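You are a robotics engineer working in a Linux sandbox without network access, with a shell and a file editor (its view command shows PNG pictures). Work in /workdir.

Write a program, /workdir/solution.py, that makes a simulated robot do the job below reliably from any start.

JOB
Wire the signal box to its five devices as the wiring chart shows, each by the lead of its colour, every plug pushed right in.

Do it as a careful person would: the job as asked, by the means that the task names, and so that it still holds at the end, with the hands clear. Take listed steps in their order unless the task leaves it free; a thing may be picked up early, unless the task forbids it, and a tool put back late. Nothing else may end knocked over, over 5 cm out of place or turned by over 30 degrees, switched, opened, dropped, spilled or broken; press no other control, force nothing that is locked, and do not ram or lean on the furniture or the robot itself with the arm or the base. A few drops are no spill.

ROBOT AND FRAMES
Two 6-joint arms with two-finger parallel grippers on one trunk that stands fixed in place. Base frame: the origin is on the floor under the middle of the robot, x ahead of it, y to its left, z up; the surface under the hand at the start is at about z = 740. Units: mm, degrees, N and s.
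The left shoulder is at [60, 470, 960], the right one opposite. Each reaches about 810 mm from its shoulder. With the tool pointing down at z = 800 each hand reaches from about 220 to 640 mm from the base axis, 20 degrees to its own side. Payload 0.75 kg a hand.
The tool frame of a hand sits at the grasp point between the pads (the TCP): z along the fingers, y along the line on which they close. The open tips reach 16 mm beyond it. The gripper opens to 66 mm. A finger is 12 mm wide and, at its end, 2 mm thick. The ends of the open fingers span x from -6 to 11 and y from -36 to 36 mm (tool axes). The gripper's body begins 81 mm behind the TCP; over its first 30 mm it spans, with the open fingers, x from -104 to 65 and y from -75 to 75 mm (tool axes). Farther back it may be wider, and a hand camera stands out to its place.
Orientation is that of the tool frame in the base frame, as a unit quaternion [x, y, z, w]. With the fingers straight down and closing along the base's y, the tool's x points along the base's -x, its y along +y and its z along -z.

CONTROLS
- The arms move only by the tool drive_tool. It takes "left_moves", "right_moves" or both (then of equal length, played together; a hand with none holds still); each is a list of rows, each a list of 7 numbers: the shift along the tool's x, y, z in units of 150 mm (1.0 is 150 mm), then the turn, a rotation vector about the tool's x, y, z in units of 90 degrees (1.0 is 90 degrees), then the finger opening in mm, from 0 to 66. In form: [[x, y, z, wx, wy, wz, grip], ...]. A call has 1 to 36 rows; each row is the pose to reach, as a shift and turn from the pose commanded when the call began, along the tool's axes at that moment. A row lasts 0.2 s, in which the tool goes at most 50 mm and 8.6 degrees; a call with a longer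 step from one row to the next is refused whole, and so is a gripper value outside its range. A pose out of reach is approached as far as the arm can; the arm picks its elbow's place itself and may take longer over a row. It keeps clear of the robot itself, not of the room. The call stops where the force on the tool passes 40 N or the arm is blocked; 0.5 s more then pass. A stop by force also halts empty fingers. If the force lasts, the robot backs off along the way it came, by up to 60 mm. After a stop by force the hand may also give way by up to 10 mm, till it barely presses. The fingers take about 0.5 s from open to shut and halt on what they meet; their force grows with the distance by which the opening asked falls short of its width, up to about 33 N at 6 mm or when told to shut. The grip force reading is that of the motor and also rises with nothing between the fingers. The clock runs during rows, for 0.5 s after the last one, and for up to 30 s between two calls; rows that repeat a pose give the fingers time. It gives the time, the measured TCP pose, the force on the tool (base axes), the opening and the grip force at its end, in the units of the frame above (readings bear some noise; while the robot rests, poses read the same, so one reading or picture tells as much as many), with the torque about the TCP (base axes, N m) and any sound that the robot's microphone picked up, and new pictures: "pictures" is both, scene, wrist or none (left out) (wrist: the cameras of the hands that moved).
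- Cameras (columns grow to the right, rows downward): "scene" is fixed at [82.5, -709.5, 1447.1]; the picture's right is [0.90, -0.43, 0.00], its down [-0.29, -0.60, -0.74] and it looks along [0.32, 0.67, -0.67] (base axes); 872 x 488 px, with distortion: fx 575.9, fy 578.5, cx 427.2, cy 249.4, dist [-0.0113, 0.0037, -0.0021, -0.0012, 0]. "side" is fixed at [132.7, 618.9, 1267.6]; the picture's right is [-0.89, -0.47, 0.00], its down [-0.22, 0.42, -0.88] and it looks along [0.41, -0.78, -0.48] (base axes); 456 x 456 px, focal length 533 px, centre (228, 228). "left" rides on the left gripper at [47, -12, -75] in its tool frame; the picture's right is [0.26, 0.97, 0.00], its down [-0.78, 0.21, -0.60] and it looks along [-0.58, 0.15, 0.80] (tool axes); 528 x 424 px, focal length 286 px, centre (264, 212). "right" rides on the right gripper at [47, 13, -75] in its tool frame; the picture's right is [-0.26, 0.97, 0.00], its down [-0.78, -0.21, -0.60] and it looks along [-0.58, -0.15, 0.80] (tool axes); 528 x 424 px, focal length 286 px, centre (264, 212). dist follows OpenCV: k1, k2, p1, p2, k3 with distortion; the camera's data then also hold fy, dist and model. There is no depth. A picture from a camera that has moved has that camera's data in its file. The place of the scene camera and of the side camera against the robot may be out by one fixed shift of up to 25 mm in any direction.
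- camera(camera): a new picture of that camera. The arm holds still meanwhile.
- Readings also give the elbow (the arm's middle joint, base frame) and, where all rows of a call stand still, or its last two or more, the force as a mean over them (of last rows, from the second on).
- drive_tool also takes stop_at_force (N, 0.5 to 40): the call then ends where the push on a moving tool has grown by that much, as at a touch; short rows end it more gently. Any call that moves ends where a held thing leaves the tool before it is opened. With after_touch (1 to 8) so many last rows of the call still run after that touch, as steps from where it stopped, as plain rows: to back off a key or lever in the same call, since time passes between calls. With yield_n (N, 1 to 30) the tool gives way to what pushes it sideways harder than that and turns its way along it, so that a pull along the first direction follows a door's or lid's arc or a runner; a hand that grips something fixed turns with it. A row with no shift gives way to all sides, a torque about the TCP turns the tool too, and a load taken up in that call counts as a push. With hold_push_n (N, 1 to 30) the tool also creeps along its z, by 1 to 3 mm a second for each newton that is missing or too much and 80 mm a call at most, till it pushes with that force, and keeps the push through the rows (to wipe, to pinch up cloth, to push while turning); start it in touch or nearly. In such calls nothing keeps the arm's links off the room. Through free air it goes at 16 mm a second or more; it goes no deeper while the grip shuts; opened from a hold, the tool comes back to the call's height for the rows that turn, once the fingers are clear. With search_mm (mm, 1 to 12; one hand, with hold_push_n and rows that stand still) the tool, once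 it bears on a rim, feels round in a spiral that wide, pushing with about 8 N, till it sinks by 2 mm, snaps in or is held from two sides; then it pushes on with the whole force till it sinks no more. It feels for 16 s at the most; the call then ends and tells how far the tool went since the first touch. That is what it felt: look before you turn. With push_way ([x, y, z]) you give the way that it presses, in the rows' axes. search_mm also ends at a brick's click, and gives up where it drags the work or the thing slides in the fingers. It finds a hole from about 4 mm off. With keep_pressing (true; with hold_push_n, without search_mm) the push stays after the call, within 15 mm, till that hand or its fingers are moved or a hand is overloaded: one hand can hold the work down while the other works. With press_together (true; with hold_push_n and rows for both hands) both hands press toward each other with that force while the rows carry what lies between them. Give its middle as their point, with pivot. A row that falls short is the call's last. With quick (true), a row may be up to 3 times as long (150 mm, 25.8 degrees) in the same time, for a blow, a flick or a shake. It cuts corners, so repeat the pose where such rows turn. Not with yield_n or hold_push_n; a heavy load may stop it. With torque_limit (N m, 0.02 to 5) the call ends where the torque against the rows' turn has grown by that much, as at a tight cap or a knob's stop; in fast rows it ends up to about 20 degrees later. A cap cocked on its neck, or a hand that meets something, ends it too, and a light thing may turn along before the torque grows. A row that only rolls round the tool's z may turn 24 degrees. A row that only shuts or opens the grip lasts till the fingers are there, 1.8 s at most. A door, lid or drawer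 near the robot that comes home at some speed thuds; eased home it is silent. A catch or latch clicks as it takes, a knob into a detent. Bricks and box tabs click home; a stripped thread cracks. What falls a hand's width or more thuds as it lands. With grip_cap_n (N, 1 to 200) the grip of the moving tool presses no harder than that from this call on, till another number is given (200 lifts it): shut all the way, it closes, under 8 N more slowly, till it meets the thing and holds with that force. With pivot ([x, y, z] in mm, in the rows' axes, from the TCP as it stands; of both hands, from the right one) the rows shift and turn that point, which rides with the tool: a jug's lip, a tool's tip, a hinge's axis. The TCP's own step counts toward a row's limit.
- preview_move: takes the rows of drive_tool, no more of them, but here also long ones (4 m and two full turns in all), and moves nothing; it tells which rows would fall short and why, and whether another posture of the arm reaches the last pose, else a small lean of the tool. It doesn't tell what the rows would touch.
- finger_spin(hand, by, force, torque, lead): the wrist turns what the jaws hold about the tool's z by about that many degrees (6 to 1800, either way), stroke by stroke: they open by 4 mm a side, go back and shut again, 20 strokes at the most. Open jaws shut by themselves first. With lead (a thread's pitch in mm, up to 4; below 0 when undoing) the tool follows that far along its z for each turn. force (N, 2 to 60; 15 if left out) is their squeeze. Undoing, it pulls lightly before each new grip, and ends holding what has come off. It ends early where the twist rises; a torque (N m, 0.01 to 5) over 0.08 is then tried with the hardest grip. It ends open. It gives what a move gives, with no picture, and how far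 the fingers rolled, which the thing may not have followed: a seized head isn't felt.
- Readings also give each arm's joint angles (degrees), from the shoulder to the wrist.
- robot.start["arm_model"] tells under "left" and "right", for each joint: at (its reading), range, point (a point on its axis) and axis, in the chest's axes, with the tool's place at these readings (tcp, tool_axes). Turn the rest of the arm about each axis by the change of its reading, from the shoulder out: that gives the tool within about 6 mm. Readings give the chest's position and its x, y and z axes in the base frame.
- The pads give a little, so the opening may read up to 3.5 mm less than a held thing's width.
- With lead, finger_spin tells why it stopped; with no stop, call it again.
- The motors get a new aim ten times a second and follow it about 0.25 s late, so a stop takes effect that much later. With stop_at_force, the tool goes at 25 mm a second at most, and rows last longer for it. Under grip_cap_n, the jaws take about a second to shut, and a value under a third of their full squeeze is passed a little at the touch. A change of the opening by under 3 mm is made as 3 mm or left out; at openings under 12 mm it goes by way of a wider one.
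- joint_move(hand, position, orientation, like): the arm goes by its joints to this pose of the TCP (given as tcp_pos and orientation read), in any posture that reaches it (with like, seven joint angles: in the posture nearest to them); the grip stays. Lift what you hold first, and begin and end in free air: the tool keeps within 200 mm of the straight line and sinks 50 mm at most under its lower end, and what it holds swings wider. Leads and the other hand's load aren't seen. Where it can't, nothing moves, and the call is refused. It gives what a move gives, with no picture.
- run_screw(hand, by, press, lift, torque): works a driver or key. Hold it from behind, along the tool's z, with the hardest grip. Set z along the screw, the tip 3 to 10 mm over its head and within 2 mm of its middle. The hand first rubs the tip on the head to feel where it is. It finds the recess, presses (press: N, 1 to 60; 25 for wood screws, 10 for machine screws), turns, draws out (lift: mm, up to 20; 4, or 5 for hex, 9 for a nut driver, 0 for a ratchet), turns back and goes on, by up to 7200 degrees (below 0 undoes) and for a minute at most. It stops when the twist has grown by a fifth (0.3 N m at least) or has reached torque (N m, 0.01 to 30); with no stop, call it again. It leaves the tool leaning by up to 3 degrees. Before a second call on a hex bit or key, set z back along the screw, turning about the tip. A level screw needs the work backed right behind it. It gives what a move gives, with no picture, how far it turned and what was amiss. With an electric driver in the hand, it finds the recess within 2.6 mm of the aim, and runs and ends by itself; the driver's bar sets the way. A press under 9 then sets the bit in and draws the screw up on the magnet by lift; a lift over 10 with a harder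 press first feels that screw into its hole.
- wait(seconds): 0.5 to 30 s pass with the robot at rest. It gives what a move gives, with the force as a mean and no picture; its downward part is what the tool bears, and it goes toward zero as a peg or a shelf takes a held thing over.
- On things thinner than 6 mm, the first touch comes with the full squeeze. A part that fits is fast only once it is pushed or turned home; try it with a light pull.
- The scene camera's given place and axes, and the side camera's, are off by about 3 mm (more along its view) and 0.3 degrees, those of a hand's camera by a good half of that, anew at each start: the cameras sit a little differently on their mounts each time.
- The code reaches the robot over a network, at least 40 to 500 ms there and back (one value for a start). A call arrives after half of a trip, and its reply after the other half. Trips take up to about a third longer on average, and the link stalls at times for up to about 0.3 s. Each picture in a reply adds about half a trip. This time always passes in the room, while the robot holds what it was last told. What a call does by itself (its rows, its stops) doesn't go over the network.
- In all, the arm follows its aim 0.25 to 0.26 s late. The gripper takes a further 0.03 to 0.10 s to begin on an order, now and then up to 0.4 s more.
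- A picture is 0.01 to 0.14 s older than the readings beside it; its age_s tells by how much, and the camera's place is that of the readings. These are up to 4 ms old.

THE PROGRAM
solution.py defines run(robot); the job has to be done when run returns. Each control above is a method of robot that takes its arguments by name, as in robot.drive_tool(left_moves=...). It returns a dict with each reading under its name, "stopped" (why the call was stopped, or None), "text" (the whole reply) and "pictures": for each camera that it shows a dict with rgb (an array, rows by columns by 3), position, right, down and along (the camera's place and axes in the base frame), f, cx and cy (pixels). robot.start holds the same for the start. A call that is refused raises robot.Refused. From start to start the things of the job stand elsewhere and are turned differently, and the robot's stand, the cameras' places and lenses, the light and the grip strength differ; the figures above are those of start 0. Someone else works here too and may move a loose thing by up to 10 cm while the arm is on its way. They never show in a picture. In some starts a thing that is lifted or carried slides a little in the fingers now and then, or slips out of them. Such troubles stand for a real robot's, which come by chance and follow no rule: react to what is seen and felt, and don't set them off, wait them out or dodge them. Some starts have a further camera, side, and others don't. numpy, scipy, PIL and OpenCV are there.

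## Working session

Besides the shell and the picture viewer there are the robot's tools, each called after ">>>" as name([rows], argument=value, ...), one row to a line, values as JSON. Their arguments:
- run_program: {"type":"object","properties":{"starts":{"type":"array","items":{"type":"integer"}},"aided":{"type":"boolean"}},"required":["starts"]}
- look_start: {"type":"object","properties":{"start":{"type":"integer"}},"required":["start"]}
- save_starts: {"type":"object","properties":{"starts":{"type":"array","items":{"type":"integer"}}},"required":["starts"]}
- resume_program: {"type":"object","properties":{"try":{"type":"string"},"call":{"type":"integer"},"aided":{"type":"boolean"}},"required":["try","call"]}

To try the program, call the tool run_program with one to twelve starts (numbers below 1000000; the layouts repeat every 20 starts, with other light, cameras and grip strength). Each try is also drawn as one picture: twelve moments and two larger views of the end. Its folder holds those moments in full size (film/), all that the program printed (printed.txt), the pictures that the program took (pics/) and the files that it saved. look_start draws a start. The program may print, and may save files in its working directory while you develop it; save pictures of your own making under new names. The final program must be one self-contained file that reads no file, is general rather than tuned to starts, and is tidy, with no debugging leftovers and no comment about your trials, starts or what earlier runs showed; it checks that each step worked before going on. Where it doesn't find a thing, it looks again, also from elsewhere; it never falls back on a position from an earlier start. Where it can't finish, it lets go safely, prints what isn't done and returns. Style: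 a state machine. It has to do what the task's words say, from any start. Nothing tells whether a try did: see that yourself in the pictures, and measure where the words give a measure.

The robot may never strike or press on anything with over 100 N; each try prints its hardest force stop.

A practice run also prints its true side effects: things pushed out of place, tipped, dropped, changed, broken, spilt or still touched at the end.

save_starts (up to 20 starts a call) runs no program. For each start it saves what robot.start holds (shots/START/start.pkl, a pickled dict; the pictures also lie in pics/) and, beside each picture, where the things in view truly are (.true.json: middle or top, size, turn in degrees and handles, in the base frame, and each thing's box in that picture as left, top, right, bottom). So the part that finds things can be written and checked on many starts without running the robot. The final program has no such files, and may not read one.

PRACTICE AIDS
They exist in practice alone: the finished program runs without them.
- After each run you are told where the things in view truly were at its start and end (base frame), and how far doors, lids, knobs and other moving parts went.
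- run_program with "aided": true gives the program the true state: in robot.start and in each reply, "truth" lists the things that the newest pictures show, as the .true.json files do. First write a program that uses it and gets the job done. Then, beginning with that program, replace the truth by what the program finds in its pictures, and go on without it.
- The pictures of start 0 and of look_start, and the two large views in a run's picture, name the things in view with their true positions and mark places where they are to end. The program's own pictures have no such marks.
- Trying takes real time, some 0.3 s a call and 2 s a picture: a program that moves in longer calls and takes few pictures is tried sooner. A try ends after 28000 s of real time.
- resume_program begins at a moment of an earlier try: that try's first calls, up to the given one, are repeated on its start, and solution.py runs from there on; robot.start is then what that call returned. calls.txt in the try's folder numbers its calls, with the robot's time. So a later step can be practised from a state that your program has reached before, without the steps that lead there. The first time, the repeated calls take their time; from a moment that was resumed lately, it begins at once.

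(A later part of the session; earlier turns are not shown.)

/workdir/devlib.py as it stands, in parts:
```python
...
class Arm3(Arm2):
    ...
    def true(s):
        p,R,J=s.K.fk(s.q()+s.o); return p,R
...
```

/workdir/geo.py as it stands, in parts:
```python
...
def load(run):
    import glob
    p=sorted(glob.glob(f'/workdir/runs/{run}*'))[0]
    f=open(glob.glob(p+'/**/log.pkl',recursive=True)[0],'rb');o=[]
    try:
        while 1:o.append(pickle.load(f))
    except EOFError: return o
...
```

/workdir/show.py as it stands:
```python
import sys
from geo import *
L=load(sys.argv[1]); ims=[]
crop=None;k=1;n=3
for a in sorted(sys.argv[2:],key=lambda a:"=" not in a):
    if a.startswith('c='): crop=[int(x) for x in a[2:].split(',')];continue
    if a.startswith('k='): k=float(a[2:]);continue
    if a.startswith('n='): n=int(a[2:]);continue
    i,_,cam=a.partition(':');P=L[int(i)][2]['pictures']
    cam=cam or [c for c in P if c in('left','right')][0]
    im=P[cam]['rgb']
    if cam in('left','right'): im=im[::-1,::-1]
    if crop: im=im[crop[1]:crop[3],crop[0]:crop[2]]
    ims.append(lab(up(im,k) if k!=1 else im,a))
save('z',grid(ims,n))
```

View /workdir/v/z.png

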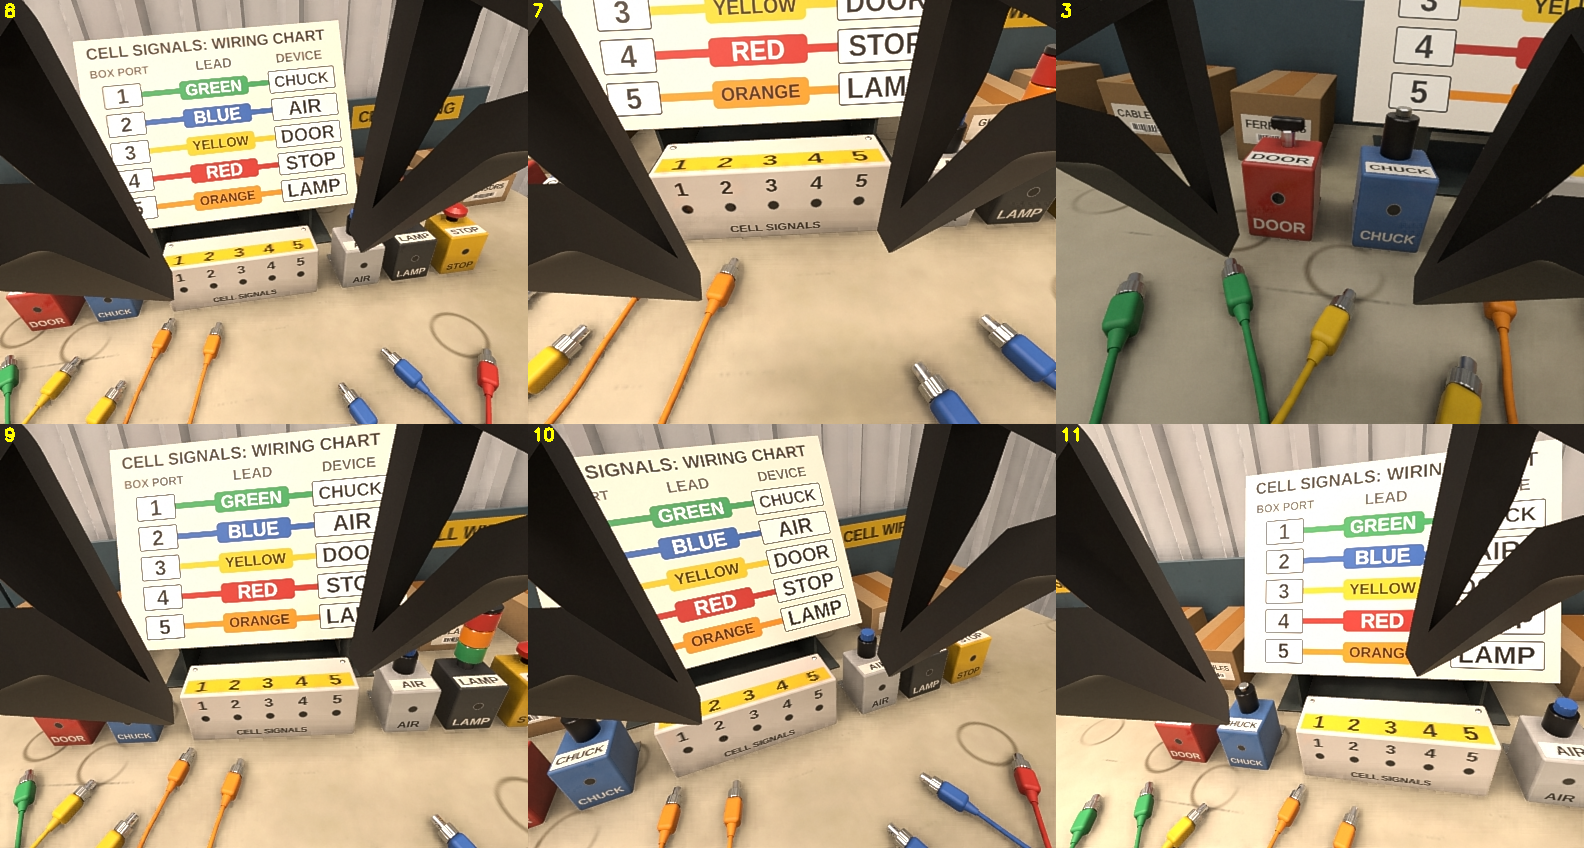

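>>> save_starts(starts=[100,101,102,103,104,105,106,107,108,109,110,111,112,113,114,115,116,117,118,119])

```text
shots/100: start.pkl, pics/000_scene.true.json, pics/000_right.true.json, pics/000_left.true.json, pics/000_side.true.json
shots/101: start.pkl, pics/000_scene.true.json, pics/000_right.true.json, pics/000_left.true.json, pics/000_side.true.json
shots/102: start.pkl, pics/000_scene.true.json, pics/000_right.true.json, pics/000_left.true.json, pics/000_side.true.json
shots/103: start.pkl, pics/000_scene.true.json, pics/000_right.true.json, pics/000_left.true.json, pics/000_side.true.json
shots/104: start.pkl, pics/000_scene.true.json, pics/000_right.true.json, pics/000_left.true.json, pics/000_side.true.json
shots/105: start.pkl, pics/000_scene.true.json, pics/000_right.true.json, pics/000_left.true.json, pics/000_side.true.json
shots/106: start.pkl, pics/000_scene.true.json, pics/000_right.true.json, pics/000_left.true.json, pics/000_side.true.json
shots/107: start.pkl, pics/000_scene.true.json, pics/000_right.true.json, pics/000_left.true.json, pics/000_side.true.json
shots/108: start.pkl, pics/000_scene.true.json, pics/000_right.true.json, pics/000_left.true.json, pics/000_side.true.json
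shots/109: start.pkl, pics/000_scene.true.json, pics/000_right.true.json, pics/000_left.true.json, pics/000_side.true.json
shots/110: start.pkl, pics/000_scene.true.json, pics/000_right.true.json, pics/000_left.true.json, pics/000_side.true.json
shots/111: start.pkl, pics/000_scene.true.json, pics/000_right.true.json, pics/000_left.true.json, pics/000_side.true.json
shots/112: start.pkl, pics/000_scene.true.json, pics/000_right.true.json, pics/000_left.true.json, pics/000_side.true.json
shots/113: start.pkl, pics/000_scene.true.json, pics/000_right.true.json, pics/000_left.true.json, pics/000_side.true.json
shots/114: start.pkl, pics/000_scene.true.json, pics/000_right.true.json, pics/000_left.true.json, pics/000_side.true.json
shots/115: start.pkl, pics/000_scene.true.json, pics/000_right.true.json, pics/000_left.true.json, pics/000_side.true.json
shots/116: start.pkl, pics/000_scene.true.json, pics/000_right.true.json, pics/000_left.true.json, pics/000_side.true.json
shots/117: start.pkl, pics/000_scene.true.json, pics/000_right.true.json, pics/000_left.true.json, pics/000_side.true.json
shots/118: start.pkl, pics/000_scene.true.json, pics/000_right.true.json, pics/000_left.true.json, pics/000_side.true.json
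shots/119: start.pkl, pics/000_scene.true.json, pics/000_right.true.json, pics/000_left.true.json, pics/000_side.true.json
```

>>> save_starts(starts=[120,121,122,123,124,125,126,127,128,129,130,131,132,133,134,135,136,137,138,139])

```text
shots/120: start.pkl, pics/000_scene.true.json, pics/000_right.true.json, pics/000_left.true.json, pics/000_side.true.json
shots/121: start.pkl, pics/000_scene.true.json, pics/000_right.true.json, pics/000_left.true.json, pics/000_side.true.json
shots/122: start.pkl, pics/000_scene.true.json, pics/000_right.true.json, pics/000_left.true.json, pics/000_side.true.json
shots/123: start.pkl, pics/000_scene.true.json, pics/000_right.true.json, pics/000_left.true.json, pics/000_side.true.json
shots/124: start.pkl, pics/000_scene.true.json, pics/000_right.true.json, pics/000_left.true.json, pics/000_side.true.json
shots/125: start.pkl, pics/000_scene.true.json, pics/000_right.true.json, pics/000_left.true.json, pics/000_side.true.json
shots/126: start.pkl, pics/000_scene.true.json, pics/000_right.true.json, pics/000_left.true.json, pics/000_side.true.json
shots/127: start.pkl, pics/000_scene.true.json, pics/000_right.true.json, pics/000_left.true.json, pics/000_side.true.json
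shots/128: start.pkl, pics/000_scene.true.json, pics/000_right.true.json, pics/000_left.true.json, pics/000_side.true.json
shots/129: start.pkl, pics/000_scene.true.json, pics/000_right.true.json, pics/000_left.true.json, pics/000_side.true.json
shots/130: start.pkl, pics/000_scene.true.json, pics/000_right.true.json, pics/000_left.true.json, pics/000_side.true.json
shots/131: start.pkl, pics/000_scene.true.json, pics/000_right.true.json, pics/000_left.true.json, pics/000_side.true.json
shots/132: start.pkl, pics/000_scene.true.json, pics/000_right.true.json, pics/000_left.true.json, pics/000_side.true.json
shots/133: start.pkl, pics/000_scene.true.json, pics/000_right.true.json, pics/000_left.true.json, pics/000_side.true.json
shots/134: start.pkl, pics/000_scene.true.json, pics/000_right.true.json, pics/000_left.true.json, pics/000_side.true.json
shots/135: start.pkl, pics/000_scene.true.json, pics/000_right.true.json, pics/000_left.true.json, pics/000_side.true.json
shots/136: start.pkl, pics/000_scene.true.json, pics/000_right.true.json, pics/000_left.true.json, pics/000_side.true.json
shots/137: start.pkl, pics/000_scene.true.json, pics/000_right.true.json, pics/000_left.true.json, pics/000_side.true.json
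shots/138: start.pkl, pics/000_scene.true.json, pics/000_right.true.json, pics/000_left.true.json, pics/000_side.true.json
shots/139: start.pkl, pics/000_scene.true.json, pics/000_right.true.json, pics/000_left.true.json, pics/000_side.true.json
```

```bash
cd /workdir && ls shots | tr '\n' ' '; ls shots/0 shots/0/pics; python -c "
import json;d=json.load(open('shots/0/pics/000_right.true.json'));print(json.dumps(d)[:1500])"; cat runs/015_start19/states.txt | cut -c1-160 | grep -v " carry \| lay_down  " | head -190
```

```text
0 1 10 100 101 102 103 104 105 106 107 108 109 11 110 111 112 113 114 115 116 117 118 119 12 120 121 122 123 124 125 126 127 128 129 13 130 131 132 133 134 135 136 137 138 139 14 15 16 17 18 19 2 3 4 5 6 7 8 9 shots/0:
pics
start.pkl

shots/0/pics:
000_left.json
000_left.png
000_left.true.json
000_right.json
000_right.png
000_right.true.json
000_scene.json
000_scene.png
000_scene.true.json
000_side.json
000_side.png
000_side.true.json
{"time_s": 0.0, "things": [{"name": "green lead", "centre": [378.0, 211.0, 743.0], "corners": [[299.0, 196.0, 742.0], [477.0, 170.0, 748.0], [482.0, 236.0, 748.0], [299.0, 240.0, 742.0]], "top_z": 748.0}, {"name": "green plug", "centre": [511.0, 234.0, 748.0], "size": [16.0, 16.0, 45.0], "yaw": -94.0, "tilt": 90, "foot_top_z": [740.0, 756.0]}, {"name": "green plug", "centre": [506.0, 168.0, 748.0], "size": [16.0, 16.0, 45.0], "yaw": -94.0, "tilt": 90, "foot_top_z": [740.0, 756.0], "box": [511, 110, 528, 132]}, {"name": "yellow lead", "centre": [345.0, 32.0, 743.0], "corners": [[262.0, 23.0, 742.0], [440.0, -17.0, 748.0], [451.0, 48.0, 748.0], [267.0, 63.0, 742.0]], "top_z": 748.0, "box": [407, 0, 490, 108]}, {"name": "yellow plug", "centre": [479.0, 43.0, 748.0], "size": [16.0, 16.0, 45.0], "yaw": -100.0, "tilt": 90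, "foot_top_z": [740.0, 756.0], "box": [437, 107, 454, 128]}, {"name": "yellow plug", "centre": [468.0, -22.0, 748.0], "size": [16.0, 16.0, 45.0], "yaw": -100.0, "tilt": 90, "foot_top_z": [740.0, 756.0], "box": [397, 107, 412, 125]}, {"name": "blue lead", "centre": [311.0, -230.0, 746.0], "corners": [[227.0, -211.0, 747.0], [390.0, -302.0, 748.0], [417.0, -244.0, 749.0], [253.0, -173.0, 743.0]], "top_z": 749.0, "box": [213, 0, 293, 120]}, {"name": "blue plug", "centre": [444.0, -255.0, 748.0], "size": [16.0, 16.0, 45.0], "yaw": -113.0, "tilt": 88, "foot_top_z": [739.0, 757.0], "box": [246, 119, 260, 154]}, {"name": "blue plug", "centre": [417.0, -314.0, 748.0], "si
  8 r survey    8c 16.6s > learn_wiring  548.6528150967707 [('y', 470, 7, -35, 1), ('b', 460, -262, 20, 1), ('b', 432, -202, 23, 1), ('r', 417, -363, -29, 1), (
  9 r learn_wiring  1c  5.5s > choose  {'4': 'red', 'STOP': 'red', '5': 'orange', 'LAMP': 'orange', '3': 'yellow', 'DOOR': 'yellow', '1': 'green', 'CHUCK': 'gre
  9 r choose    0c  0.0s > search  1
 11 l search    2c  0.7s > choose  
 11 l choose    0c  0.2s > approach  orange->LAMP [ 437 -157] 4 own 0.99 pinch [ 0  0  0  0]
 13 r approach  2c  0.8s > plan  orange->LAMP [ 439 -157] 3 own 0.99 pinch [ 0  0  0  0]
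 13 r plan      0c  0.0s > grasp  tilt 20 where -9.5 roll 0.0
 25 r aim       2c  0.2s > feel  hole [-0.   0.3] held [-9.1 -0.8 17. ] [ 0.  -1.  -0.8]
 43 r feel     18c  0.1s > push  tip [ 5.3 -0.1 -0.2] F [-8.3 -2.2  2.5] snap False
 45 r push      2c  0.0s > release  tip [11.5  0.1 -0.7] F [-20.9  -2.9  -1.2] snap True
      gap LAMP -1.0
 49 r release   4c  0.2s > choose  
 49 r choose    0c  0.1s > approach  green->1 [ 406   25] 29 own 0.91 pinch [  0   0  49   0]
 50 r approach  1c  0.7s > plan  green->1 [ 405   26] 29 own 0.95 pinch [  0   0  33   0]
 50 r plan      0c  0.0s > grasp  tilt 20 where -9.5 roll 0.0
 62 r aim       2c  0.2s > feel  hole [-0.7 -0.1] held [-12.6   0.5  15.8] [-0.  -0.8  0.2]
 74 r feel     12c  0.1s > push  tip [ 6.1  0.5  0.1] F [-18.8  -9.9   0.5] snap False
 80 r push      6c  0.1s > release  tip [ 8.3  0.8  1.4] F [-30.6  -5.4  -9.7] snap False
      gap 1 4.4
 84 r release   4c  0.5s > regrasp  
 91 r regrasp   7c  0.1s > push  w 15.2
 97 r push      6c  0.1s > release  tip [ 7.5 -0.2  0.3] F [-37.6 -10.9   0.3] snap False
      gap 1 3.9
101 r release   4c  0.5s > regrasp  
108 r regrasp   7c  0.1s > push  w 15.2
114 r push      6c  0.1s > release  tip [ 7.   0.   0.4] F [-3.1 -2.   1.9] snap False
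      gap 1 4.6
118 r release   4c  0.5s > regrasp  
125 r regrasp   7c  0.1s > push  w 15.2
129 r push      4c  0.0s > release  tip [ 6.9  0.6  0.1] F [-1.   0.   2.4] snap False
      gap 1 3.3
133 r release   4c  0.7s > regrasp  
140 r regrasp   7c  0.1s > push  w 15.2
146 r push      6c  0.1s > release  tip [ 7.   0.3 -0.3] F [-4.4 -4.2  1.8] snap False
      gap 1 3.3
150 r release   4c  0.6s > regrasp  
157 r regrasp   7c  0.1s > push  w 15.2
163 r push      6c  0.1s > release  tip [ 7.6  0.4 -0.2] F [-29.1  -3.5  -6.3] snap False
      gap 1 3.3
167 r release   4c  0.6s > regrasp  
174 r regrasp   7c  0.1s > push  w 15.2
178 r push      4c  0.0s > release  tip [ 7.1  0.4 -0.3] F [-4.  -4.3  2.8] snap False
      gap 1 3.4
182 r release   4c  0.5s > choose  
182 r choose    0c  0.0s > search  1
196 r search   14c  3.7s > choose  
196 r choose    0c  0.1s > approach  blue->2 [ 436 -200] 24 own 0.73 AHEAD pinch [ 0  0  0  0]
197 r approach  1c  0.5s > plan  blue->2 [ 435 -200] 24 own 0.98 AHEAD pinch [ 0  0  0  0]
197 r plan      0c  0.0s > grasp  tilt 20 where -9.5 spot [ 350. -160.] 34
214 r let_go    4c  0.7s > choose  
214 r choose    0c  0.1s > approach  orange->5 [ 417 -106] 42 own 0.98 pinch [ 0  0  0  0]
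215 r approach  1c  0.5s > plan  orange->5 [ 417 -106] 43 own 0.99 pinch [ 0  0  0  0]
215 r plan      0c  0.0s > grasp  tilt 20 where -9.5 roll 0.0
227 r aim       2c  0.3s > feel  hole [-0.2  0.2] held [-11.9  -0.1  14.3] [ 0.  -0.8 -0.6]
233 r feel      6c  0.1s > push  tip [ 5.6  0.3 -0. ] F [-15.7  -4.2  -0.5] snap False
236 r push      3c  0.0s > release  tip [11.1  0.2 -0.1] F [-29.6  -7.7   0. ] snap True
      gap 5 -1.3
240 r release   4c  0.6s > choose  
240 r choose    0c  0.1s > approach  red->4 [ 419 -361] -33 own 0.92 pinch [ 0  0  0  0]
241 r approach  1c  0.4s > plan  red->4 [ 420 -362] -27 own 0.97 pinch [  2  21  22  12]
241 r plan      0c  0.0s > grasp  tilt 20 where -9.5 roll 0.0
253 r aim       2c  0.3s > feel  hole [-0.3  0.2] held [-9.3 -0.1 13.6] [ 0.  -0.4  0.3]
259 r feel      6c  0.0s > push  tip [ 6.3  0.1  0.3] F [-18.4  -6.1   0.7] snap False
261 r push      2c  0.0s > release  tip [ 11.3   0.2   0.1] F [-21.4  -5.5  -0.4] snap True
      gap 4 -0.8
265 r release   4c  0.7s > choose  
265 r choose    0c  0.1s > approach  red->STOP [ 388 -418] -23 own 0.98 pinch [ 0  0  0  0]
266 r approach  1c  0.3s > choose  
266 r choose    0c  0.1s > approach  red->STOP [ 389 -417] -63 own 0.97 pinch [ 0  0  0  0]
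267 r approach  1c  0.4s > plan  red->STOP [ 389 -418] -63 own 0.97 pinch [ 0  0  0  0]
267 r plan      0c  0.0s > grasp  tilt 20 where -9.5 roll 0.0
279 r aim       2c  0.2s > feel  hole [ 0.1  0.2] held [-10.6  -0.1  13.6] [ 0.  -0.7 -0.8]
284 r feel      5c  0.0s > push  tip [ 4.7  0.4 -0.2] F [-11.2  -1.3   0.1] snap False
286 r push      2c  0.0s > release  tip [11.2 -0.  -0. ] F [-21.1  -1.2  -2.2] snap True
      gap STOP -1.0
290 r release   4c  0.3s > choose  
290 r choose    0c  0.0s > approach  green->CHUCK [ 376   89] 61 own 0.68 AHEAD pinch [ 0  0  0  0]
292 l approach  2c  0.3s > plan  green->CHUCK [ 376   90] 60 own 0.93 AHEAD pinch [ 0  0  0  0]
292 l plan      0c  0.0s > grasp  tilt 20 where -9.5 spot [ 350.  130.] 34
309 l let_go    4c  0.3s > choose  
309 l choose    0c  0.0s > approach  yellow->3 [ 542 -114] -103 own 0.99 pinch [ 0  1  1  1]
309 l approach  0c  0.0s > choose  
309 l choose    0c  0.0s > search  3
312 r search    3c  0.9s > choose  
312 r choose    0c  0.0s > approach  blue->AIR [ 468 -257] 34 own 0.91 pinch [ 0  0  0  0]
313 r approach  1c  0.4s > plan  blue->AIR [ 468 -256] 34 own 0.98 pinch [ 0  0  0  0]
313 r plan      0c  0.0s > grasp  tilt 20 where -9.5 roll 0.0
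325 r aim       2c  0.2s > feel  hole [-0.3  0. ] held [-11.1   0.8  14.4] [-0.  -0.3  1.8]
330 r feel      5c  0.0s > push  tip [ 5.2  0.8  0.2] F [-13.1  -4.8   1.9] snap False
332 r push      2c  0.0s > release  tip [ 10.8   1.4   0.1] F [-17.7  -4.3  -4. ] snap True
      gap AIR -1.3
336 r release   4c  0.3s > choose  
336 r choose    0c  0.0s > approach  yellow->DOOR [ 542   99] 57 own 0.98 pinch [ 43   1   1   0]
336 r approach  0c  0.0s > choose  
336 r choose    0c  0.0s > search  DOOR
338 l search    2c  0.4s > choose  
338 l choose    0c  0.0s > approach  yellow->3 [ 545 -104] -117 own 0.78 CROSSED pinch [ 46   0  53   0]
338 l approach  0c  0.0s > choose  
338 l choose    0c  0.0s > search  3
341 r search    3c  1.0s > choose  
341 r choose    0c  0.0s > approach  yellow->3 [ 542 -117] -109 own 0.98 pinch [ 0  2  0  7]
341 r approach  0c  0.0s > choose  
341 r choose    0c  0.0s > search  3
343 l search    2c  0.5s > choose  
343 l choose    0c  0.0s > approach  yellow->DOOR [ 541   99] 59 own 0.98 pinch [ 34  19   3   2]
343 l approach  0c  0.0s > choose  
343 l choose    0c  0.0s > search  DOOR
344 l search    1c  0.6s > choose  
344 l choose    0c  0.0s > approach  yellow->3 [ 544 -120] -123 own 0.97 pinch [  0   4   2  38]
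344 l approach  0c  0.0s > choose  
344 l choose    0c  0.0s > search  3
347 r search    3c  0.8s > choose  
347 r choose    0c  0.0s > approach  yellow->DOOR [ 542   99] 57 own 0.98 pinch [ 43   1   3   0]
347 r approach  0c  0.0s > choose  
347 r choose    0c  0.0s > search  DOOR
349 l search    2c  0.6s > choose  
349 l choose    0c  0.0s > approach  yellow->3 [ 543 -120] -125 own 0.98 pinch [  2   4   1  43]
349 l approach  0c  0.0s > choose  
349 l choose    0c  0.0s > search  3
352 r search    3c  1.0s > choose  
352 r choose    0c  0.0s > approach  yellow->DOOR [ 542  100] 57 own 0.99 pinch [ 36   0   1   0]
352 r approach  0c  0.0s > choose  
352 r choose    0c  0.0s > search  DOOR
354 l search    2c  0.3s > choose  
354 l choose    0c  0.0s > approach  yellow->3 [ 542 -118] -109 own 0.98 pinch [ 0  2  0  9]
354 l approach  0c  0.0s > choose  
354 l choose    0c  0.0s > search  3
355 l search    1c  0.6s > choose  
355 l choose    0c  0.0s > approach  yellow->DOOR [ 541  100] 59 own 0.98 pinch [ 36  16   3   1]
355 l approach  0c  0.0s > choose  
355 l choose    0c  0.0s > search  DOOR
356 l search    1c  0.6s > choose  
356 l choose    0c  0.0s > approach  green->CHUCK [ 344  139] 76 own 0.93 pinch [ 0  0  0  0]
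357 l approach  1c  0.3s > plan  green->CHUCK [ 344  140] 77 own 0.93 pinch [ 0  0  0  0]
357 l plan      0c  0.0s > grasp  tilt 20 where -9.5 roll -0.0
369 l aim       2c  0.3s > feel  hole [-0.2  0.2] held [-9.6  0.3 17.3] [-0.   0.  -0.4]
374 l feel      5c  0.0s > push  tip [ 4.5  0.1 -1.1] F [-9.1  4.7 -1. ] snap False
376 l push      2c  0.0s > release  tip [12.3 -0.3 -1.5] F [-11.7   1.1  -2.7] snap True
      gap CHUCK -1.2
380 l release   4c  0.8s > choose  
380 l choose    0c  0.0s > approach  yellow->3 [ 542 -119] -125 own 0.98 AHEAD pinch [  5   3   1  33]
380 l approach  0c  0.0s > choose  
380 l choose    0c  0.0s > peer  yellow->3 [571 -71] 12 own 0.80 UNSURE CROSSED AHEAD pinch [ 99  89  56  30]
380 l peer      0c  0.0s > choose  
380 l choose    0c  0.0s > search  3
383 r search    3c  0.8s > choose  
383 r choose    0c  0.0s > approach  yellow->DOOR [ 542   99] 57 own 0.98 pinch [ 44  27   2  71]
383 r approach  0c  0.0s > choose  
383 r choose    0c  0.0s > search  DOOR
385 l search    2c  0.5s > choose  
385 l choose    0c  0.0s > approach  yellow->3 [ 544 -120] -125 own 0.97 AHEAD pinch [  1   4   2  51]
385 l approach  0c  0.0s > choose  
385 l choose    0c  0.0s > search  3
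388 r search    3c  1.1s > choose  
388 r choose    0c  0.0s > approach  yellow->3 [ 542 -118] -110 own 0.98 AHEAD pinch [ 0  2  1  6]
388 r approach  0c  0.0s > choose  
388 r choose    0c  0.0s > search  3
390 l search    2c  0.5s > choose  
390 l choose    0c  0.0s > approach  yellow->3 [ 543 -120] -125 own 0.97 AHEAD pinch [  2   3   1  43]
390 l approach  0c  0.0s > choose  
390 l choose    0c  0.0s > approach  blue->2 [ 439 -194] 30 own 0.99 pinch [ 50  55  22   4]
392 r approach  2c  0.4s > plan  blue->2 [ 440 -194] 27 own 0.91 CROSSED pinch [ 87  92  34  45]
392 r plan      0c  0.0s > grasp  tilt 20 where 7.5 spot [ 420. -160.] 34
409 r let_go    4c  0.4s > choose  
409 r choose    0c  0.0s > approach  blue->2 [ 426 -155] 45 own 0.98 pinch [ 0  0  0  0]
410 r approach  1c  0.4s > plan  blue->2 [ 426 -155] 45 own 0.98 pinch [ 0  0  0  0]
410 r plan      0c  0.0s > grasp  tilt 20 where -9.5 roll 0.0
422 r aim       2c  0.3s > feel  hole [-0.  -0.1] held [-10.8   0.6  14.4] [-0.  -0.8  1.7]
434 r feel     12c  0.1s > push  tip [ 5.3  1.   1.7] F [-16.   -5.7  -1.2] snap False
440 r push      6c  0.0s > release  tip [ 9.4  1.5  0.8] F [-29.1  -1.1  -8.1] snap False
      gap 2 4.0
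444 r release   4c  0.5s > regrasp  
451 r regrasp   7c  0.0s > push  w 15.2
453 r push      2c  0.0s > release  tip [ 10.6   0.    0.2] F [-18.5  -7.9  -0.7] snap True
      gap 2 0.2
457 r release   4c  0.7s > choose  
457 r choose    0c  0.0s > approach  yellow->DOOR [ 506   45] -163 own 0.60 pinch [ 22  26   9  91]
459 l approach  2c  0.8s > choose  
459 l choose    0c  0.0s > approach  yellow->DOOR [ 542  100] 59 own 0.98 pinch [ 37  29   4  70]
459 l approach  0c  0.0s > choose  
459 l choose    0c  0.0s > peer  yellow->DOOR [520 -65] -173 own 0.58 UNSURE CROSSED pinch [  40  107   50   28]
461 r peer      2c  0.4s > choose  
461 r choose    0c  0.0s > search  DOOR
463 l search    2c  0.2s > choose  
463 l choose    0c  0.0s > approach  yellow->DOOR [ 542   99] 58 own 0.98 pinch [ 43  33   2  75]
463 l approach  0c  0.0s > choose  
463 l choose    0c  0.0s > peer  yellow->DOOR [520 -65] -173 own 0.58 UNSURE CROSSED pinch [  40  107   50   28]
465 r peer      2c  0.3s > choose  
465 r choose    0c  0.0s > search  DOOR
467 l search    2c  0.5s > choose  
```

```bash
cd /workdir && cat tr.py ev.py; python show.py 015_start19 50 62 84 101 182 309 n=3; python tr.py 015_start19 51-135 | cut -c1-200
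```

```text
import pickle,sys,numpy as np
np.set_printoptions(precision=1,suppress=True,linewidth=220,sign=' ')
T=pickle.load(open('runs/%s/trace.pkl'%sys.argv[1],'rb'))
R=[tuple(map(int,a.split('-'))) for a in sys.argv[2:]]
for t in T:
    if any(a<=t['n']<=b for a,b in R): print(t['n'],'p',t['p'],'e',t['e'],'er',t['er'],'F',t['F'],'pr',None if t['press'] is None else round(float(np.linalg.norm(t['press']))),'tip',t['tip'],'w',t['w'],'S' if t['snap'] else '')
"""events from the truth of an aided run: seated plugs that leave their place"""
import sys
from geo import *
def plugs(r): 
    o={}
    for x in r.get('truth',[]):
        if x['name'].endswith('plug'): o.setdefault(x['name'][:-5],[]).append(x['centre'])
    return o
for run in sys.argv[1:]:
    L=load(run);seat={}
    for i,(n,kw,r) in enumerate(L):
        for c,P in plugs(r).items():
            now={int(round(p[1]/5)*5) for p in P if p[0]>=531.5 and 779<p[2]<786}
            if len(P)==2:
                for y in seat.get(c,set())-now: print(run,i,c,y,'LEFT',P)
                seat[c]=now
            else: seat[c]=seat.get(c,set())|now
51 p [ 381.    12.2  800.8] e [ 0.8 -4.2 -2.1] er [-1.2 -0.1 -0.2] F [-5.  -8.5  2.8] pr None tip [-136.   393.     3.5] w 25.9 S
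52 p [ 386.1   15.1  784.8] e [-0.3 -0.4 -2.1] er [-0.7 -0.4  0. ] F [-4.  -6.4  1.1] pr None tip [-132.1  399.9  -12.1] w 25.9 S
53 p [ 389.    16.8  775.4] e [ 0.  -0.5 -1.3] er [-0.7 -0.4  0. ] F [-5.7 -8.   2.1] pr None tip [-128.8  401.5  -20.7] w 25.9 S
54 p [ 393.2   19.1  762.3] e [ 0.3  0.2  0.2] er [-0.5 -0.2 -0. ] F [-6.  -8.2  2.8] pr None tip [-124.4  404.6  -32.4] w 25.9 S
55 p [ 394.4   19.8  758.5] e [-1.1 -2.3 -0.1] er [-1.  -0.1 -0. ] F [-1.3 -2.8 10.3] pr 4 tip [-124.6  402.6  -36.7] w 25.5 S
59 p [ 370.3    7.8  825.3] e [-2.1  1.   0.1] er [-0.3 -0.5  0.4] F [ 4.8  9.2 -1.8] pr None tip [-148.1  396.2   31.7] w 15.2 
60 p [471.3 -42.4 828.2] e [-0.   1.4  0.1] er [-0.2 -0.1  0.2] F [ -7.9 -10.    0.5] pr None tip [-40.1 327.2  34.8] w 15.2 
61 p [475.3 -54.4 825.2] e [ 0.1  0.4 -0.2] er [-0.8  0.1  0.1] F [ 7.2  9.6 -2.6] pr None tip [-36.  314.1  31.4] w 15.2 
62 p [485.3 -42.4 793.2] e [ 0.2 -2.2  0.1] er [-0.8  0.3  0.1] F [-8.1 -9.3  1.5] pr None tip [-25.9 323.5  -0.4] w 15.2 
63 p [495.2 -39.2 792.6] e [ 0.2  0.8 -0.3] er [-0.1 -0.   0. ] F [ -8.6 -10.9   0.9] pr None tip [-14.8   4.5  -0.3] w 15.2 
64 p [501.2 -40.7 792.6] e [ 0.9 -0.   0.2] er [-0.1 -0.   0. ] F [ -8.9 -10.8   1.5] pr None tip [-8.1  2.2  0.2] w 15.2 
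65 p [506.2 -41.9 792.6] e [-1.1  0.4  0.1] er [-0.1 -0.   0. ] F [-10.6 -10.5   1.3] pr None tip [-5.1  1.4  0.1] w 15.2 
66 p [513.2 -43.7 792.6] e [-0.8  1.4 -0.3] er [-0.5 -0.  -0. ] F [-11.6 -11.5   2.8] pr None tip [ 2.2  0.5 -0.3] w 15.2 
67 p [513.4 -42.9 792.6] e [-0.6  0.2 -0.1] er [-0.6  0.2  0.4] F [-1.8  5.8 -4.8] pr 6 tip [ 2.6  0.3 -0.2] w 15.2 
68 p [513.8 -42.9 792.6] e [-1.  -0.2  0.4] er [-0.6  0.3  0.7] F [-9.2  2.4 -7.3] pr 11 tip [ 2.5  0.2  0.2] w 15.2 
69 p [495.2 -39.2 791. ] e [-0.1 -1.4 -2.4] er [-0.6  0.3  0.2] F [10.5 10.8 -3.7] pr None tip [-15.2   2.3  -4.2] w 15.2 
70 p [501.2 -40.7 791. ] e [ 1.1 -0.1  1.1] er [-0.1 -0.3  0. ] F [ -9.3 -10.6   0.3] pr None tip [-7.9  2.1 -0.3] w 15.2 
71 p [506.2 -41.9 791. ] e [-0.   0.4  0.6] er [-0.1 -0.4  0. ] F [-10.3 -10.2   1.3] pr None tip [-4.   1.4 -0.7] w 15.2 
72 p [513.2 -43.7 791. ] e [-1.3  1.2  1.5] er [-0.2 -0.3  0.1] F [-10.9 -11.7   1.5] pr None tip [ 1.7  0.5  0.1] w 15.2 
73 p [513.  -42.9 791. ] e [ 0.3  0.3  1.4] er [-0.3 -0.4  0.2] F [-12.5  -7.    0.6] pr 6 tip [ 3.1  0.4  0.1] w 15.2 
74 p [514.3 -42.9 791. ] e [ 1.9  0.3  1.3] er [-0.2 -0.5  0.4] F [-18.8  -9.9   0.5] pr 11 tip [ 6.1  0.5  0.1] w 15.2 
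75 p [517.3 -42.4 792.7] e [-0.1 -0.2 -0.1] er [-0.5 -0.3  0.2] F [-22.2 -11.7   0.2] pr 12 tip [ 7.1  0.3  0.1] w 15.2 
76 p [518.3 -42.4 792.7] e [-0.3  0.2 -0.4] er [-0.6 -0.2 -0.1] F [-25.5  -8.3   2.3] pr 16 tip [ 7.8  0.5 -0.3] w 15.2 
77 p [519.  -42.4 792.7] e [-0.9  0.2 -0.4] er [-0.6 -0.2 -0.1] F [-13.8   9.4  -3.2] pr 20 tip [ 7.9  0.5 -0.3] w 15.2 
78 p [519.1 -42.4 792.7] e [-0.6 -0.1  1.2] er [-0.7  0.1  0.4] F [-21.1   2.6  -6.8] pr 23 tip [ 8.2  0.5  1.2] w 15.2 
79 p [519.4 -42.4 792.7] e [-0.8  0.2  1.2] er [-0.6  0.1  0.2] F [-18.3   9.1  -2.7] pr 26 tip [ 8.4  0.7  1.2] w 15.2 
80 p [519.6 -42.4 792.7] e [-1.1  0.2  1.4] er [-0.5  0.1  0.3] F [-30.6  -5.4  -9.7] pr 29 tip [ 8.3  0.8  1.4] w 15.2 
83 p [503.8 -43.1 836.6] e [ 1.4 -0.6 -2.4] er [-0.3  0.1  0.2] F [ 9.9 11.6 -2.6] pr None tip [-5.1 -0.6 41.4] w 25.9 
84 p [481.7 -41.8 867.7] e [-0.7 -0.4  1.9] er [-0.5  0.2 -0.1] F [ 8.6 10.9 -0.7] pr None tip [-29.1   0.7  77.3] w 65.9 
85 p [504.5 -41.9 834.8] e [ 0.5 -0.5  0.9] er [-0.2 -0.1 -0. ] F [-5.8 -6.6  0.9] pr None tip [-5.2 -0.  43.6] w 25.9 
86 p [510.3 -41.9 818.8] e [-0.9  0.4 -0.4] er [-0.5  0.1 -0.2] F [-8.9 -9.7  1. ] pr None tip [-0.8  0.7 26.2] w 25.9 
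87 p [513.7 -41.9 809.4] e [ 0.4 -1.   0.4] er [-0.4  0.2 -0.3] F [-7.6 -8.5  1.6] pr None tip [ 3.8 -0.7 17.5] w 25.9 
88 p [518.5 -41.9 796.3] e [ 1.9  2.4  0.8] er [ 0.1 -0.3 -0.1] F [ 3.2  3.6  0.6] pr None tip [ 10.2   2.9   5.1] w 25.9 
89 p [519.9 -41.9 792.5] e [-0.4 -0.8  0.1] er [-0.6  0.  -0.2] F [10.1 12.  -1.8] pr None tip [ 9.2 -0.5  0.4] w 25.9 
92 p [520.4 -43.1 792.4] e [-0.9 -0.1  0.3] er [-0.6  0.2  0.1] F [-8.   4.1 -3.9] pr 12 tip [ 5.7 -1.3  0.1] w 15.2 
93 p [520.4 -43.1 792.4] e [-0.4  0.2  0.3] er [-0.3  0.1  0.1] F [-2.8 12.8 -0.7] pr 16 tip [ 6.3 -1.1  0.2] w 15.2 
94 p [521.1 -43.1 792.4] e [-0.7  0.1  0.4] er [-0.4  0.   0.4] F [-8.8 13.  -2.3] pr 20 tip [ 6.7 -1.   0.3] w 15.2 
95 p [521.4 -43.1 792.4] e [-0.7 -0.   0.5] er [-0.5  0.   0.5] F [-26.4  -4.4   0.9] pr 23 tip [ 7.  -1.1  0.4] w 15.2 
96 p [521.7 -43.1 792.4] e [-0.7  0.3  0.4] er [-0.2 -0.1  0.3] F [-24.5   1.3   2.8] pr 26 tip [ 7.3 -0.8  0.4] w 15.2 
97 p [522.  -43.1 792.4] e [-0.8  0.9  0.2] er [-0.3 -0.2  0.4] F [-37.6 -10.9   0.3] pr 29 tip [ 7.5 -0.2  0.3] w 15.2 
100 p [505.  -42.2 835. ] e [-0.1 -0.2 -1.2] er [-0.6  0.2  0.5] F [ 9.7 11.2 -1.2] pr None tip [-8.8 -0.  41.4] w 25.9 
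101 p [481.9 -41.9 867.7] e [-1.1  1.9 -0.4] er [-0.4 -0.2  0.4] F [ 8.7 11.1 -1. ] pr None tip [-32.8   2.1  75. ] w 65.9 
102 p [504.8 -41.9 834.8] e [ 0.7 -1.3  0.7] er [-0.6  0.  -0.4] F [-8.6 -9.6  0.3] pr None tip [-8.1 -1.7 43. ] w 25.9 
103 p [510.6 -41.9 818.8] e [ 0.9 -1.9  0.8] er [-0.6  0.2 -0.4] F [ -8.6 -10.5   0.3] pr None tip [-2.2 -2.2 27.1] w 25.9 
104 p [514.1 -41.9 809.4] e [ 1.5  2.8  4.3] er [ 0.3 -0.6  0. ] F [ 1.9  2.   2. ] pr None tip [  2.1   2.9  21.7] w 25.9 
105 p [518.9 -41.9 796.3] e [-1.8 -0.4 -1.7] er [-0.5  0.1 -0.1] F [-8.1 -8.9  1.5] pr None tip [ 3.4 -0.6  2.1] w 25.9 
106 p [520.2 -41.9 792.5] e [ 0.5 -1.3 -0.9] er [-0.5  0.3 -0.2] F [-5.9 -6.1  2.4] pr None tip [ 7.1 -1.5 -1. ] w 25.9 
109 p [521.6 -43.1 791.3] e [-0.6  0.7 -0. ] er [-0.5  0.3 -0.1] F [-3.  12.   0.2] pr 12 tip [ 6.4 -0.5 -0.3] w 15.2 
110 p [522.  -43.1 791.3] e [-1.   0.5 -0.1] er [-0.3 -0.1  0.2] F [-3.2 14.7 -2. ] pr 16 tip [ 6.5 -0.5 -0.2] w 15.2 
111 p [522.  -43.1 791.3] e [-1.2 -0.1  0.2] er [-0.6  0.   0.7] F [-16.8   1.3  -7.5] pr 20 tip [ 6.3 -0.8  0. ] w 15.2 
112 p [521.8 -43.1 791.3] e [-0.9 -0.2  0.3] er [-0.6  0.   0.7] F [-12.8  10.3  -6.9] pr 23 tip [ 6.4 -0.9  0.1] w 15.2 
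113 p [521.9 -43.1 791.3] e [-0.9 -0.2  0.5] er [-0.6  0.   0.8] F [-22.5   0.5  -7.6] pr 26 tip [ 6.5 -0.9  0.3] w 15.2 
117 p [505.5 -41.4 834.6] e [-1.1  2.1  7.8] er [ 0.3 -0.3  0.7] F [10.6 11.1 -1.8] pr None tip [-10.1   3.4  51.1] w 25.9 
118 p [481.8 -41.9 867.7] e [-0.8  0.6  1.8] er [ 0.1 -0.1  0.6] F [ 9.1 10.7 -1.6] pr None tip [-33.6   1.   78.2] w 65.9 
119 p [504.3 -41.9 834.8] e [ 0.9 -2.5  0.2] er [ 0.1 -0.2  0. ] F [-8.6 -9.5  1.2] pr None tip [-9.4 -2.4 43.7] w 25.9 
120 p [510.1 -41.9 818.8] e [-0.4  0.   0.6] er [ 0.  -0.1  0. ] F [ -9.4 -10.1   0.9] pr None tip [-4.9  0.1 28.1] w 25.9 
121 p [513.5 -41.9 809.4] e [ 0.8  0.3  1.1] er [ 0.1 -0.2  0. ] F [ -9.5 -10.4   1.8] pr None tip [-0.3  0.4 19.3] w 25.9 
122 p [518.3 -41.9 796.3] e [-0.2  1.  -0.5] er [-0.  -0.1  0.3] F [ -9.9 -11.1   1.6] pr None tip [ 3.5  1.3  4.4] w 25.9 
123 p [519.7 -41.9 792.5] e [-0.   0.1 -0.1] er [-0.  -0.1  0.3] F [ -9.9 -11.1   1.6] pr None tip [ 5.   0.4  1.1] w 25.9 
126 p [521.  -41.5 792.3] e [-0.8 -0.2 -0.1] er [ 0.1 -0.1  0.1] F [-23.5 -13.    1. ] pr 12 tip [ 5.6  0.3  0. ] w 15.2 
127 p [521.2 -41.5 792.3] e [-0.5 -0.3  0.2] er [ 0.1 -0.1  0.1] F [-29.5 -14.5   2.4] pr 16 tip [ 6.1  0.2  0.3] w 15.2 
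128 p [521.7 -41.5 792.3] e [-0.1  0.   0.2] er [-0.1  0.1  0.2] F [-35.  -15.3   2.2] pr 20 tip [ 7.   0.5  0.2] w 15.2 
132 p [506.3 -41.2 835.2] e [-1.   0.3 -0.6] er [ 0.4 -0.2  0.5] F [ 9.1 10.7 -2.1] pr None tip [-9.3  1.2 42.3] w 25.9 
133 p [481.9 -41.9 867.7] e [ 0.1  0.2  1.9] er [ 0.1 -0.2  0.7] F [ 8.1  8.7 -1.5] pr None tip [-32.5   0.6  77.4] w 65.9 
134 p [505.6 -41.9 834.8] e [ 0.6 -2.5  0.5] er [ 0.1 -0.2  0.2] F [ -8.4 -10.    1.3] pr None tip [-8.4 -2.4 43.2] w 25.9 
135 p [511.4 -41.9 818.8] e [-1.   2.4  0.1] er [ 0.3 -0.5  0.5] F [ -9.  -10.2   0.8] pr None tip [-4.1  2.8 26.9] w 25.9 
```

View /workdir/v/z.png

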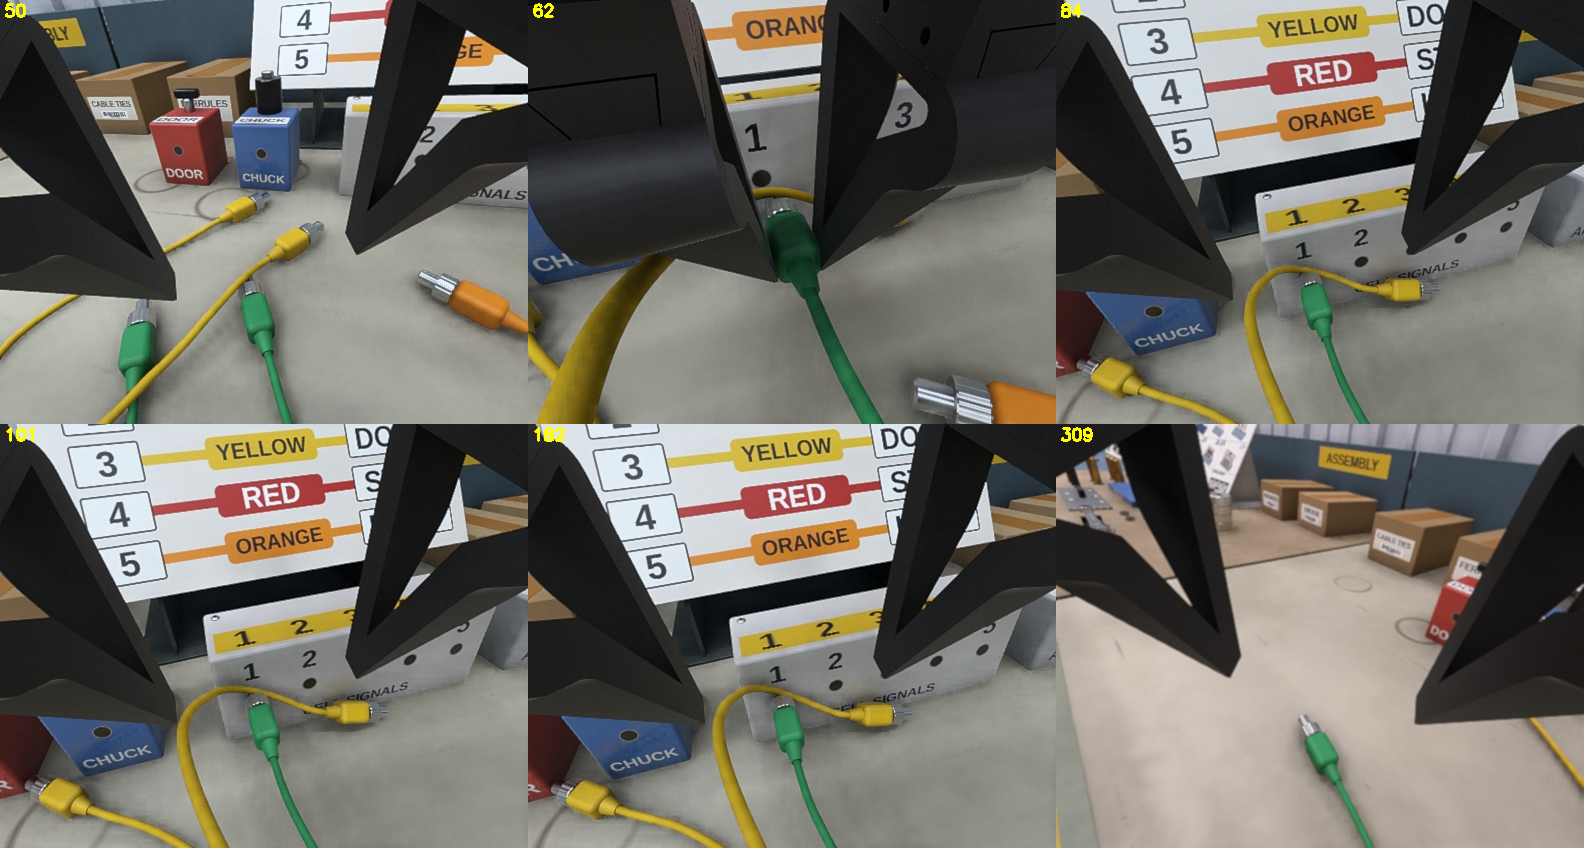

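```bash
cd /workdir && python ev.py $(ls runs | grep "^01[345]_" | sed 's/$/\/../;s/\/..$//' ) 2>&1 | cut -c1-160; for r in runs/01[345]_*; do echo "$r: none $(grep -c 'gap .* None' $r/states.txt) regrasp $(grep -c ' r regrasp\| l regrasp' $r/states.txt) aside $(grep -c '> put_aside' $r/states.txt) trouble $(grep -c TROUBLE $r/states.txt) reaim $(grep -c 'feel .*> aim' $r/states.txt) lay $(grep -c '> lay_down' $r/states.txt) badgrasp $(grep -c 'grasp .*> let_go' $r/states.txt) search $(grep -c '> search' $r/states.txt)"; done; grep -H TROUBLE runs/01[345]_*/states.txt | cut -c1-170; grep -H -B4 "gap .* None" runs/01[345]_*/states.txt | grep -v "gap [A-Z0-9]* -\|carry\|choose" | cut -c6-170
```

```text
013_start0 309 red -160 LEFT [[531.0, -162.0, 784.0], [533.0, -438.0, 782.0]]
013_start5 300 blue -80 LEFT [[532.0, -79.0, 778.0], [533.0, -290.0, 782.0]]
014_start2 200 orange -200 LEFT [[532.0, -199.0, 779.0], [516.0, -201.0, 748.0]]
014_start3 90 orange -200 LEFT [[533.0, -199.0, 779.0], [484.0, -166.0, 752.0]]
014_start6 345 orange -200 LEFT [[470.0, -224.0, 761.0], [533.0, -365.0, 782.0]]
014_start6 450 red -440 LEFT [[533.0, -160.0, 781.0], [533.0, -437.0, 782.0]]
014_start6 453 red -435 LEFT [[533.0, -161.0, 781.0], [532.0, -439.0, 782.0]]
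runs/013_start0: none 1 regrasp 1 aside 0 trouble 0 reaim 1 lay 2 badgrasp 0 search 1
runs/013_start1: none 0 regrasp 2 aside 0 trouble 0 reaim 0 lay 4 badgrasp 0 search 0
runs/013_start14: none 0 regrasp 0 aside 0 trouble 0 reaim 0 lay 3 badgrasp 0 search 0
runs/013_start4: none 0 regrasp 0 aside 0 trouble 0 reaim 0 lay 4 badgrasp 0 search 0
runs/013_start5: none 3 regrasp 2 aside 0 trouble 1 reaim 1 lay 4 badgrasp 0 search 2
runs/013_start8: none 0 regrasp 8 aside 0 trouble 0 reaim 0 lay 4 badgrasp 0 search 1
runs/014_start10: none 0 regrasp 0 aside 0 trouble 0 reaim 0 lay 0 badgrasp 0 search 0
runs/014_start11: none 1 regrasp 1 aside 0 trouble 0 reaim 0 lay 4 badgrasp 0 search 0
runs/014_start2: none 0 regrasp 2 aside 0 trouble 0 reaim 0 lay 1 badgrasp 0 search 0
runs/014_start3: none 0 regrasp 1 aside 0 trouble 0 reaim 0 lay 1 badgrasp 0 search 0
runs/014_start6: none 2 regrasp 0 aside 1 trouble 1 reaim 1 lay 6 badgrasp 9 search 1
runs/014_start7: none 0 regrasp 0 aside 0 trouble 0 reaim 0 lay 1 badgrasp 0 search 1
runs/014_start9: none 0 regrasp 0 aside 0 trouble 0 reaim 0 lay 2 badgrasp 0 search 2
runs/015_start12: none 0 regrasp 0 aside 0 trouble 0 reaim 2 lay 2 badgrasp 0 search 0
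runs/015_start13: none 0 regrasp 1 aside 0 trouble 0 reaim 1 lay 3 badgrasp 0 search 1
runs/015_start15: none 0 regrasp 0 aside 0 trouble 1 reaim 1 lay 2 badgrasp 0 search 1
runs/015_start16: none 0 regrasp 1 aside 0 trouble 0 reaim 0 lay 6 badgrasp 0 search 1
runs/015_start17: none 0 regrasp 0 aside 1 trouble 1 reaim 1 lay 3 badgrasp 0 search 1
runs/015_start18: none 1 regrasp 1 aside 1 trouble 0 reaim 2 lay 6 badgrasp 9 search 2
runs/015_start19: none 0 regrasp 7 aside 0 trouble 0 reaim 0 lay 3 badgrasp 0 search 24
runs/013_start5/states.txt:302 grasp TROUBLE Trouble('the right arm was stopped in row 5 (right hand): the force on the tool passed its limit at 45 N (the readings are fr
runs/014_start6/states.txt:345 grasp TROUBLE Trouble('the plug has slipped out')
runs/015_start15/states.txt:207 carry TROUBLE Trouble('the right arm was stopped in row 6 (right hand): the held thing left the tool; the commanded pose is now the measur
runs/015_start17/states.txt:213 carry TROUBLE Trouble('the left arm was stopped in row 6 (left hand): the held thing left the tool; the commanded pose is now the measured
013_start0/states.txt:      gap 4 None

013_start5/states.txt-282 r aim       2c  0.3s > feel  hole [-0.2  0.2] held [-9.9 -0.3 14.8] [ 0.   0.4 -0.2]
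013_start5/states.txt-287 r feel      5c  0.0s > push  tip [ 7.7 -0.6  1.9] F [-12.1  -5.5   2.3] snap False
013_start5/states.txt-293 r push      6c  0.0s > release  tip [10.2 -0.5  2. ] F [-26.5   0.8   2.9] snap False
013_start5/states.txt:      gap 5 None

013_start5/states.txt-411 r aim       2c  0.3s > feel  hole [-0.2 -0. ] held [-13.   -0.9  12.5] [ 0.1 -4.7  2.8]
013_start5/states.txt-416 r feel      5c  0.0s > push  tip [ 5.9 -3.1  0.7] F [-11.4  -5.1   2. ] snap False
013_start5/states.txt-422 r push      6c  0.0s > release  tip [ 9.9 -0.1  2.5] F [ 0.2  0.3  4.5] snap False
013_start5/states.txt:      gap 3 None

013_start5/states.txt-      gap 5 0.2
013_start5/states.txt:      gap 2 None

014_start11/states.txt-335 r aim       2c  0.3s > feel  hole [ 0.  0.] held [-12.1   0.9  12.3] [ 0.1 -1.8  7. ]
014_start11/states.txt-340 r feel      5c  0.0s > push  tip [ 6.4 -1.6  0.8] F [-10.2  -5.8   1.9] snap False
014_start11/states.txt-346 r push      6c  0.0s > release  tip [ 11.4   1.3   2.7] F [-26.    1.1  -5.5] snap False
014_start11/states.txt:      gap 2 None

014_start6/states.txt:      gap 5 None

014_start6/states.txt-593 r aim       2c  0.3s > feel  hole [ 0.1  0.1] held [-14.6   0.3  14.6] [ 0.2 -2.5 12.8]
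014_start6/states.txt-598 r feel      5c  0.0s > push  tip [ 9.7 -2.5  3.6] F [-7.  -4.2  0.9] snap False
014_start6/states.txt-604 r push      6c  0.0s > release  tip [ 15.6   2.6   5. ] F [-18.4   5.8  -4. ] snap False
014_start6/states.txt:      gap 5 None

015_start18/states.txt-424 l aim       2c  0.3s > feel  hole [ 0.1  0.1] held [-13.1   1.2  18.4] [-0.  -2.  -4.9]
015_start18/states.txt-429 l feel      5c  0.0s > push  tip [ 6.7  2.6  1.3] F [-7.6  3.8  1.1] snap False
015_start18/states.txt-435 l push      6c  0.0s > release  tip [ 11.2   0.1   3.6] F [-33.9   2.1   7.4] snap False
015_start18/states.txt:      gap DOOR None
```

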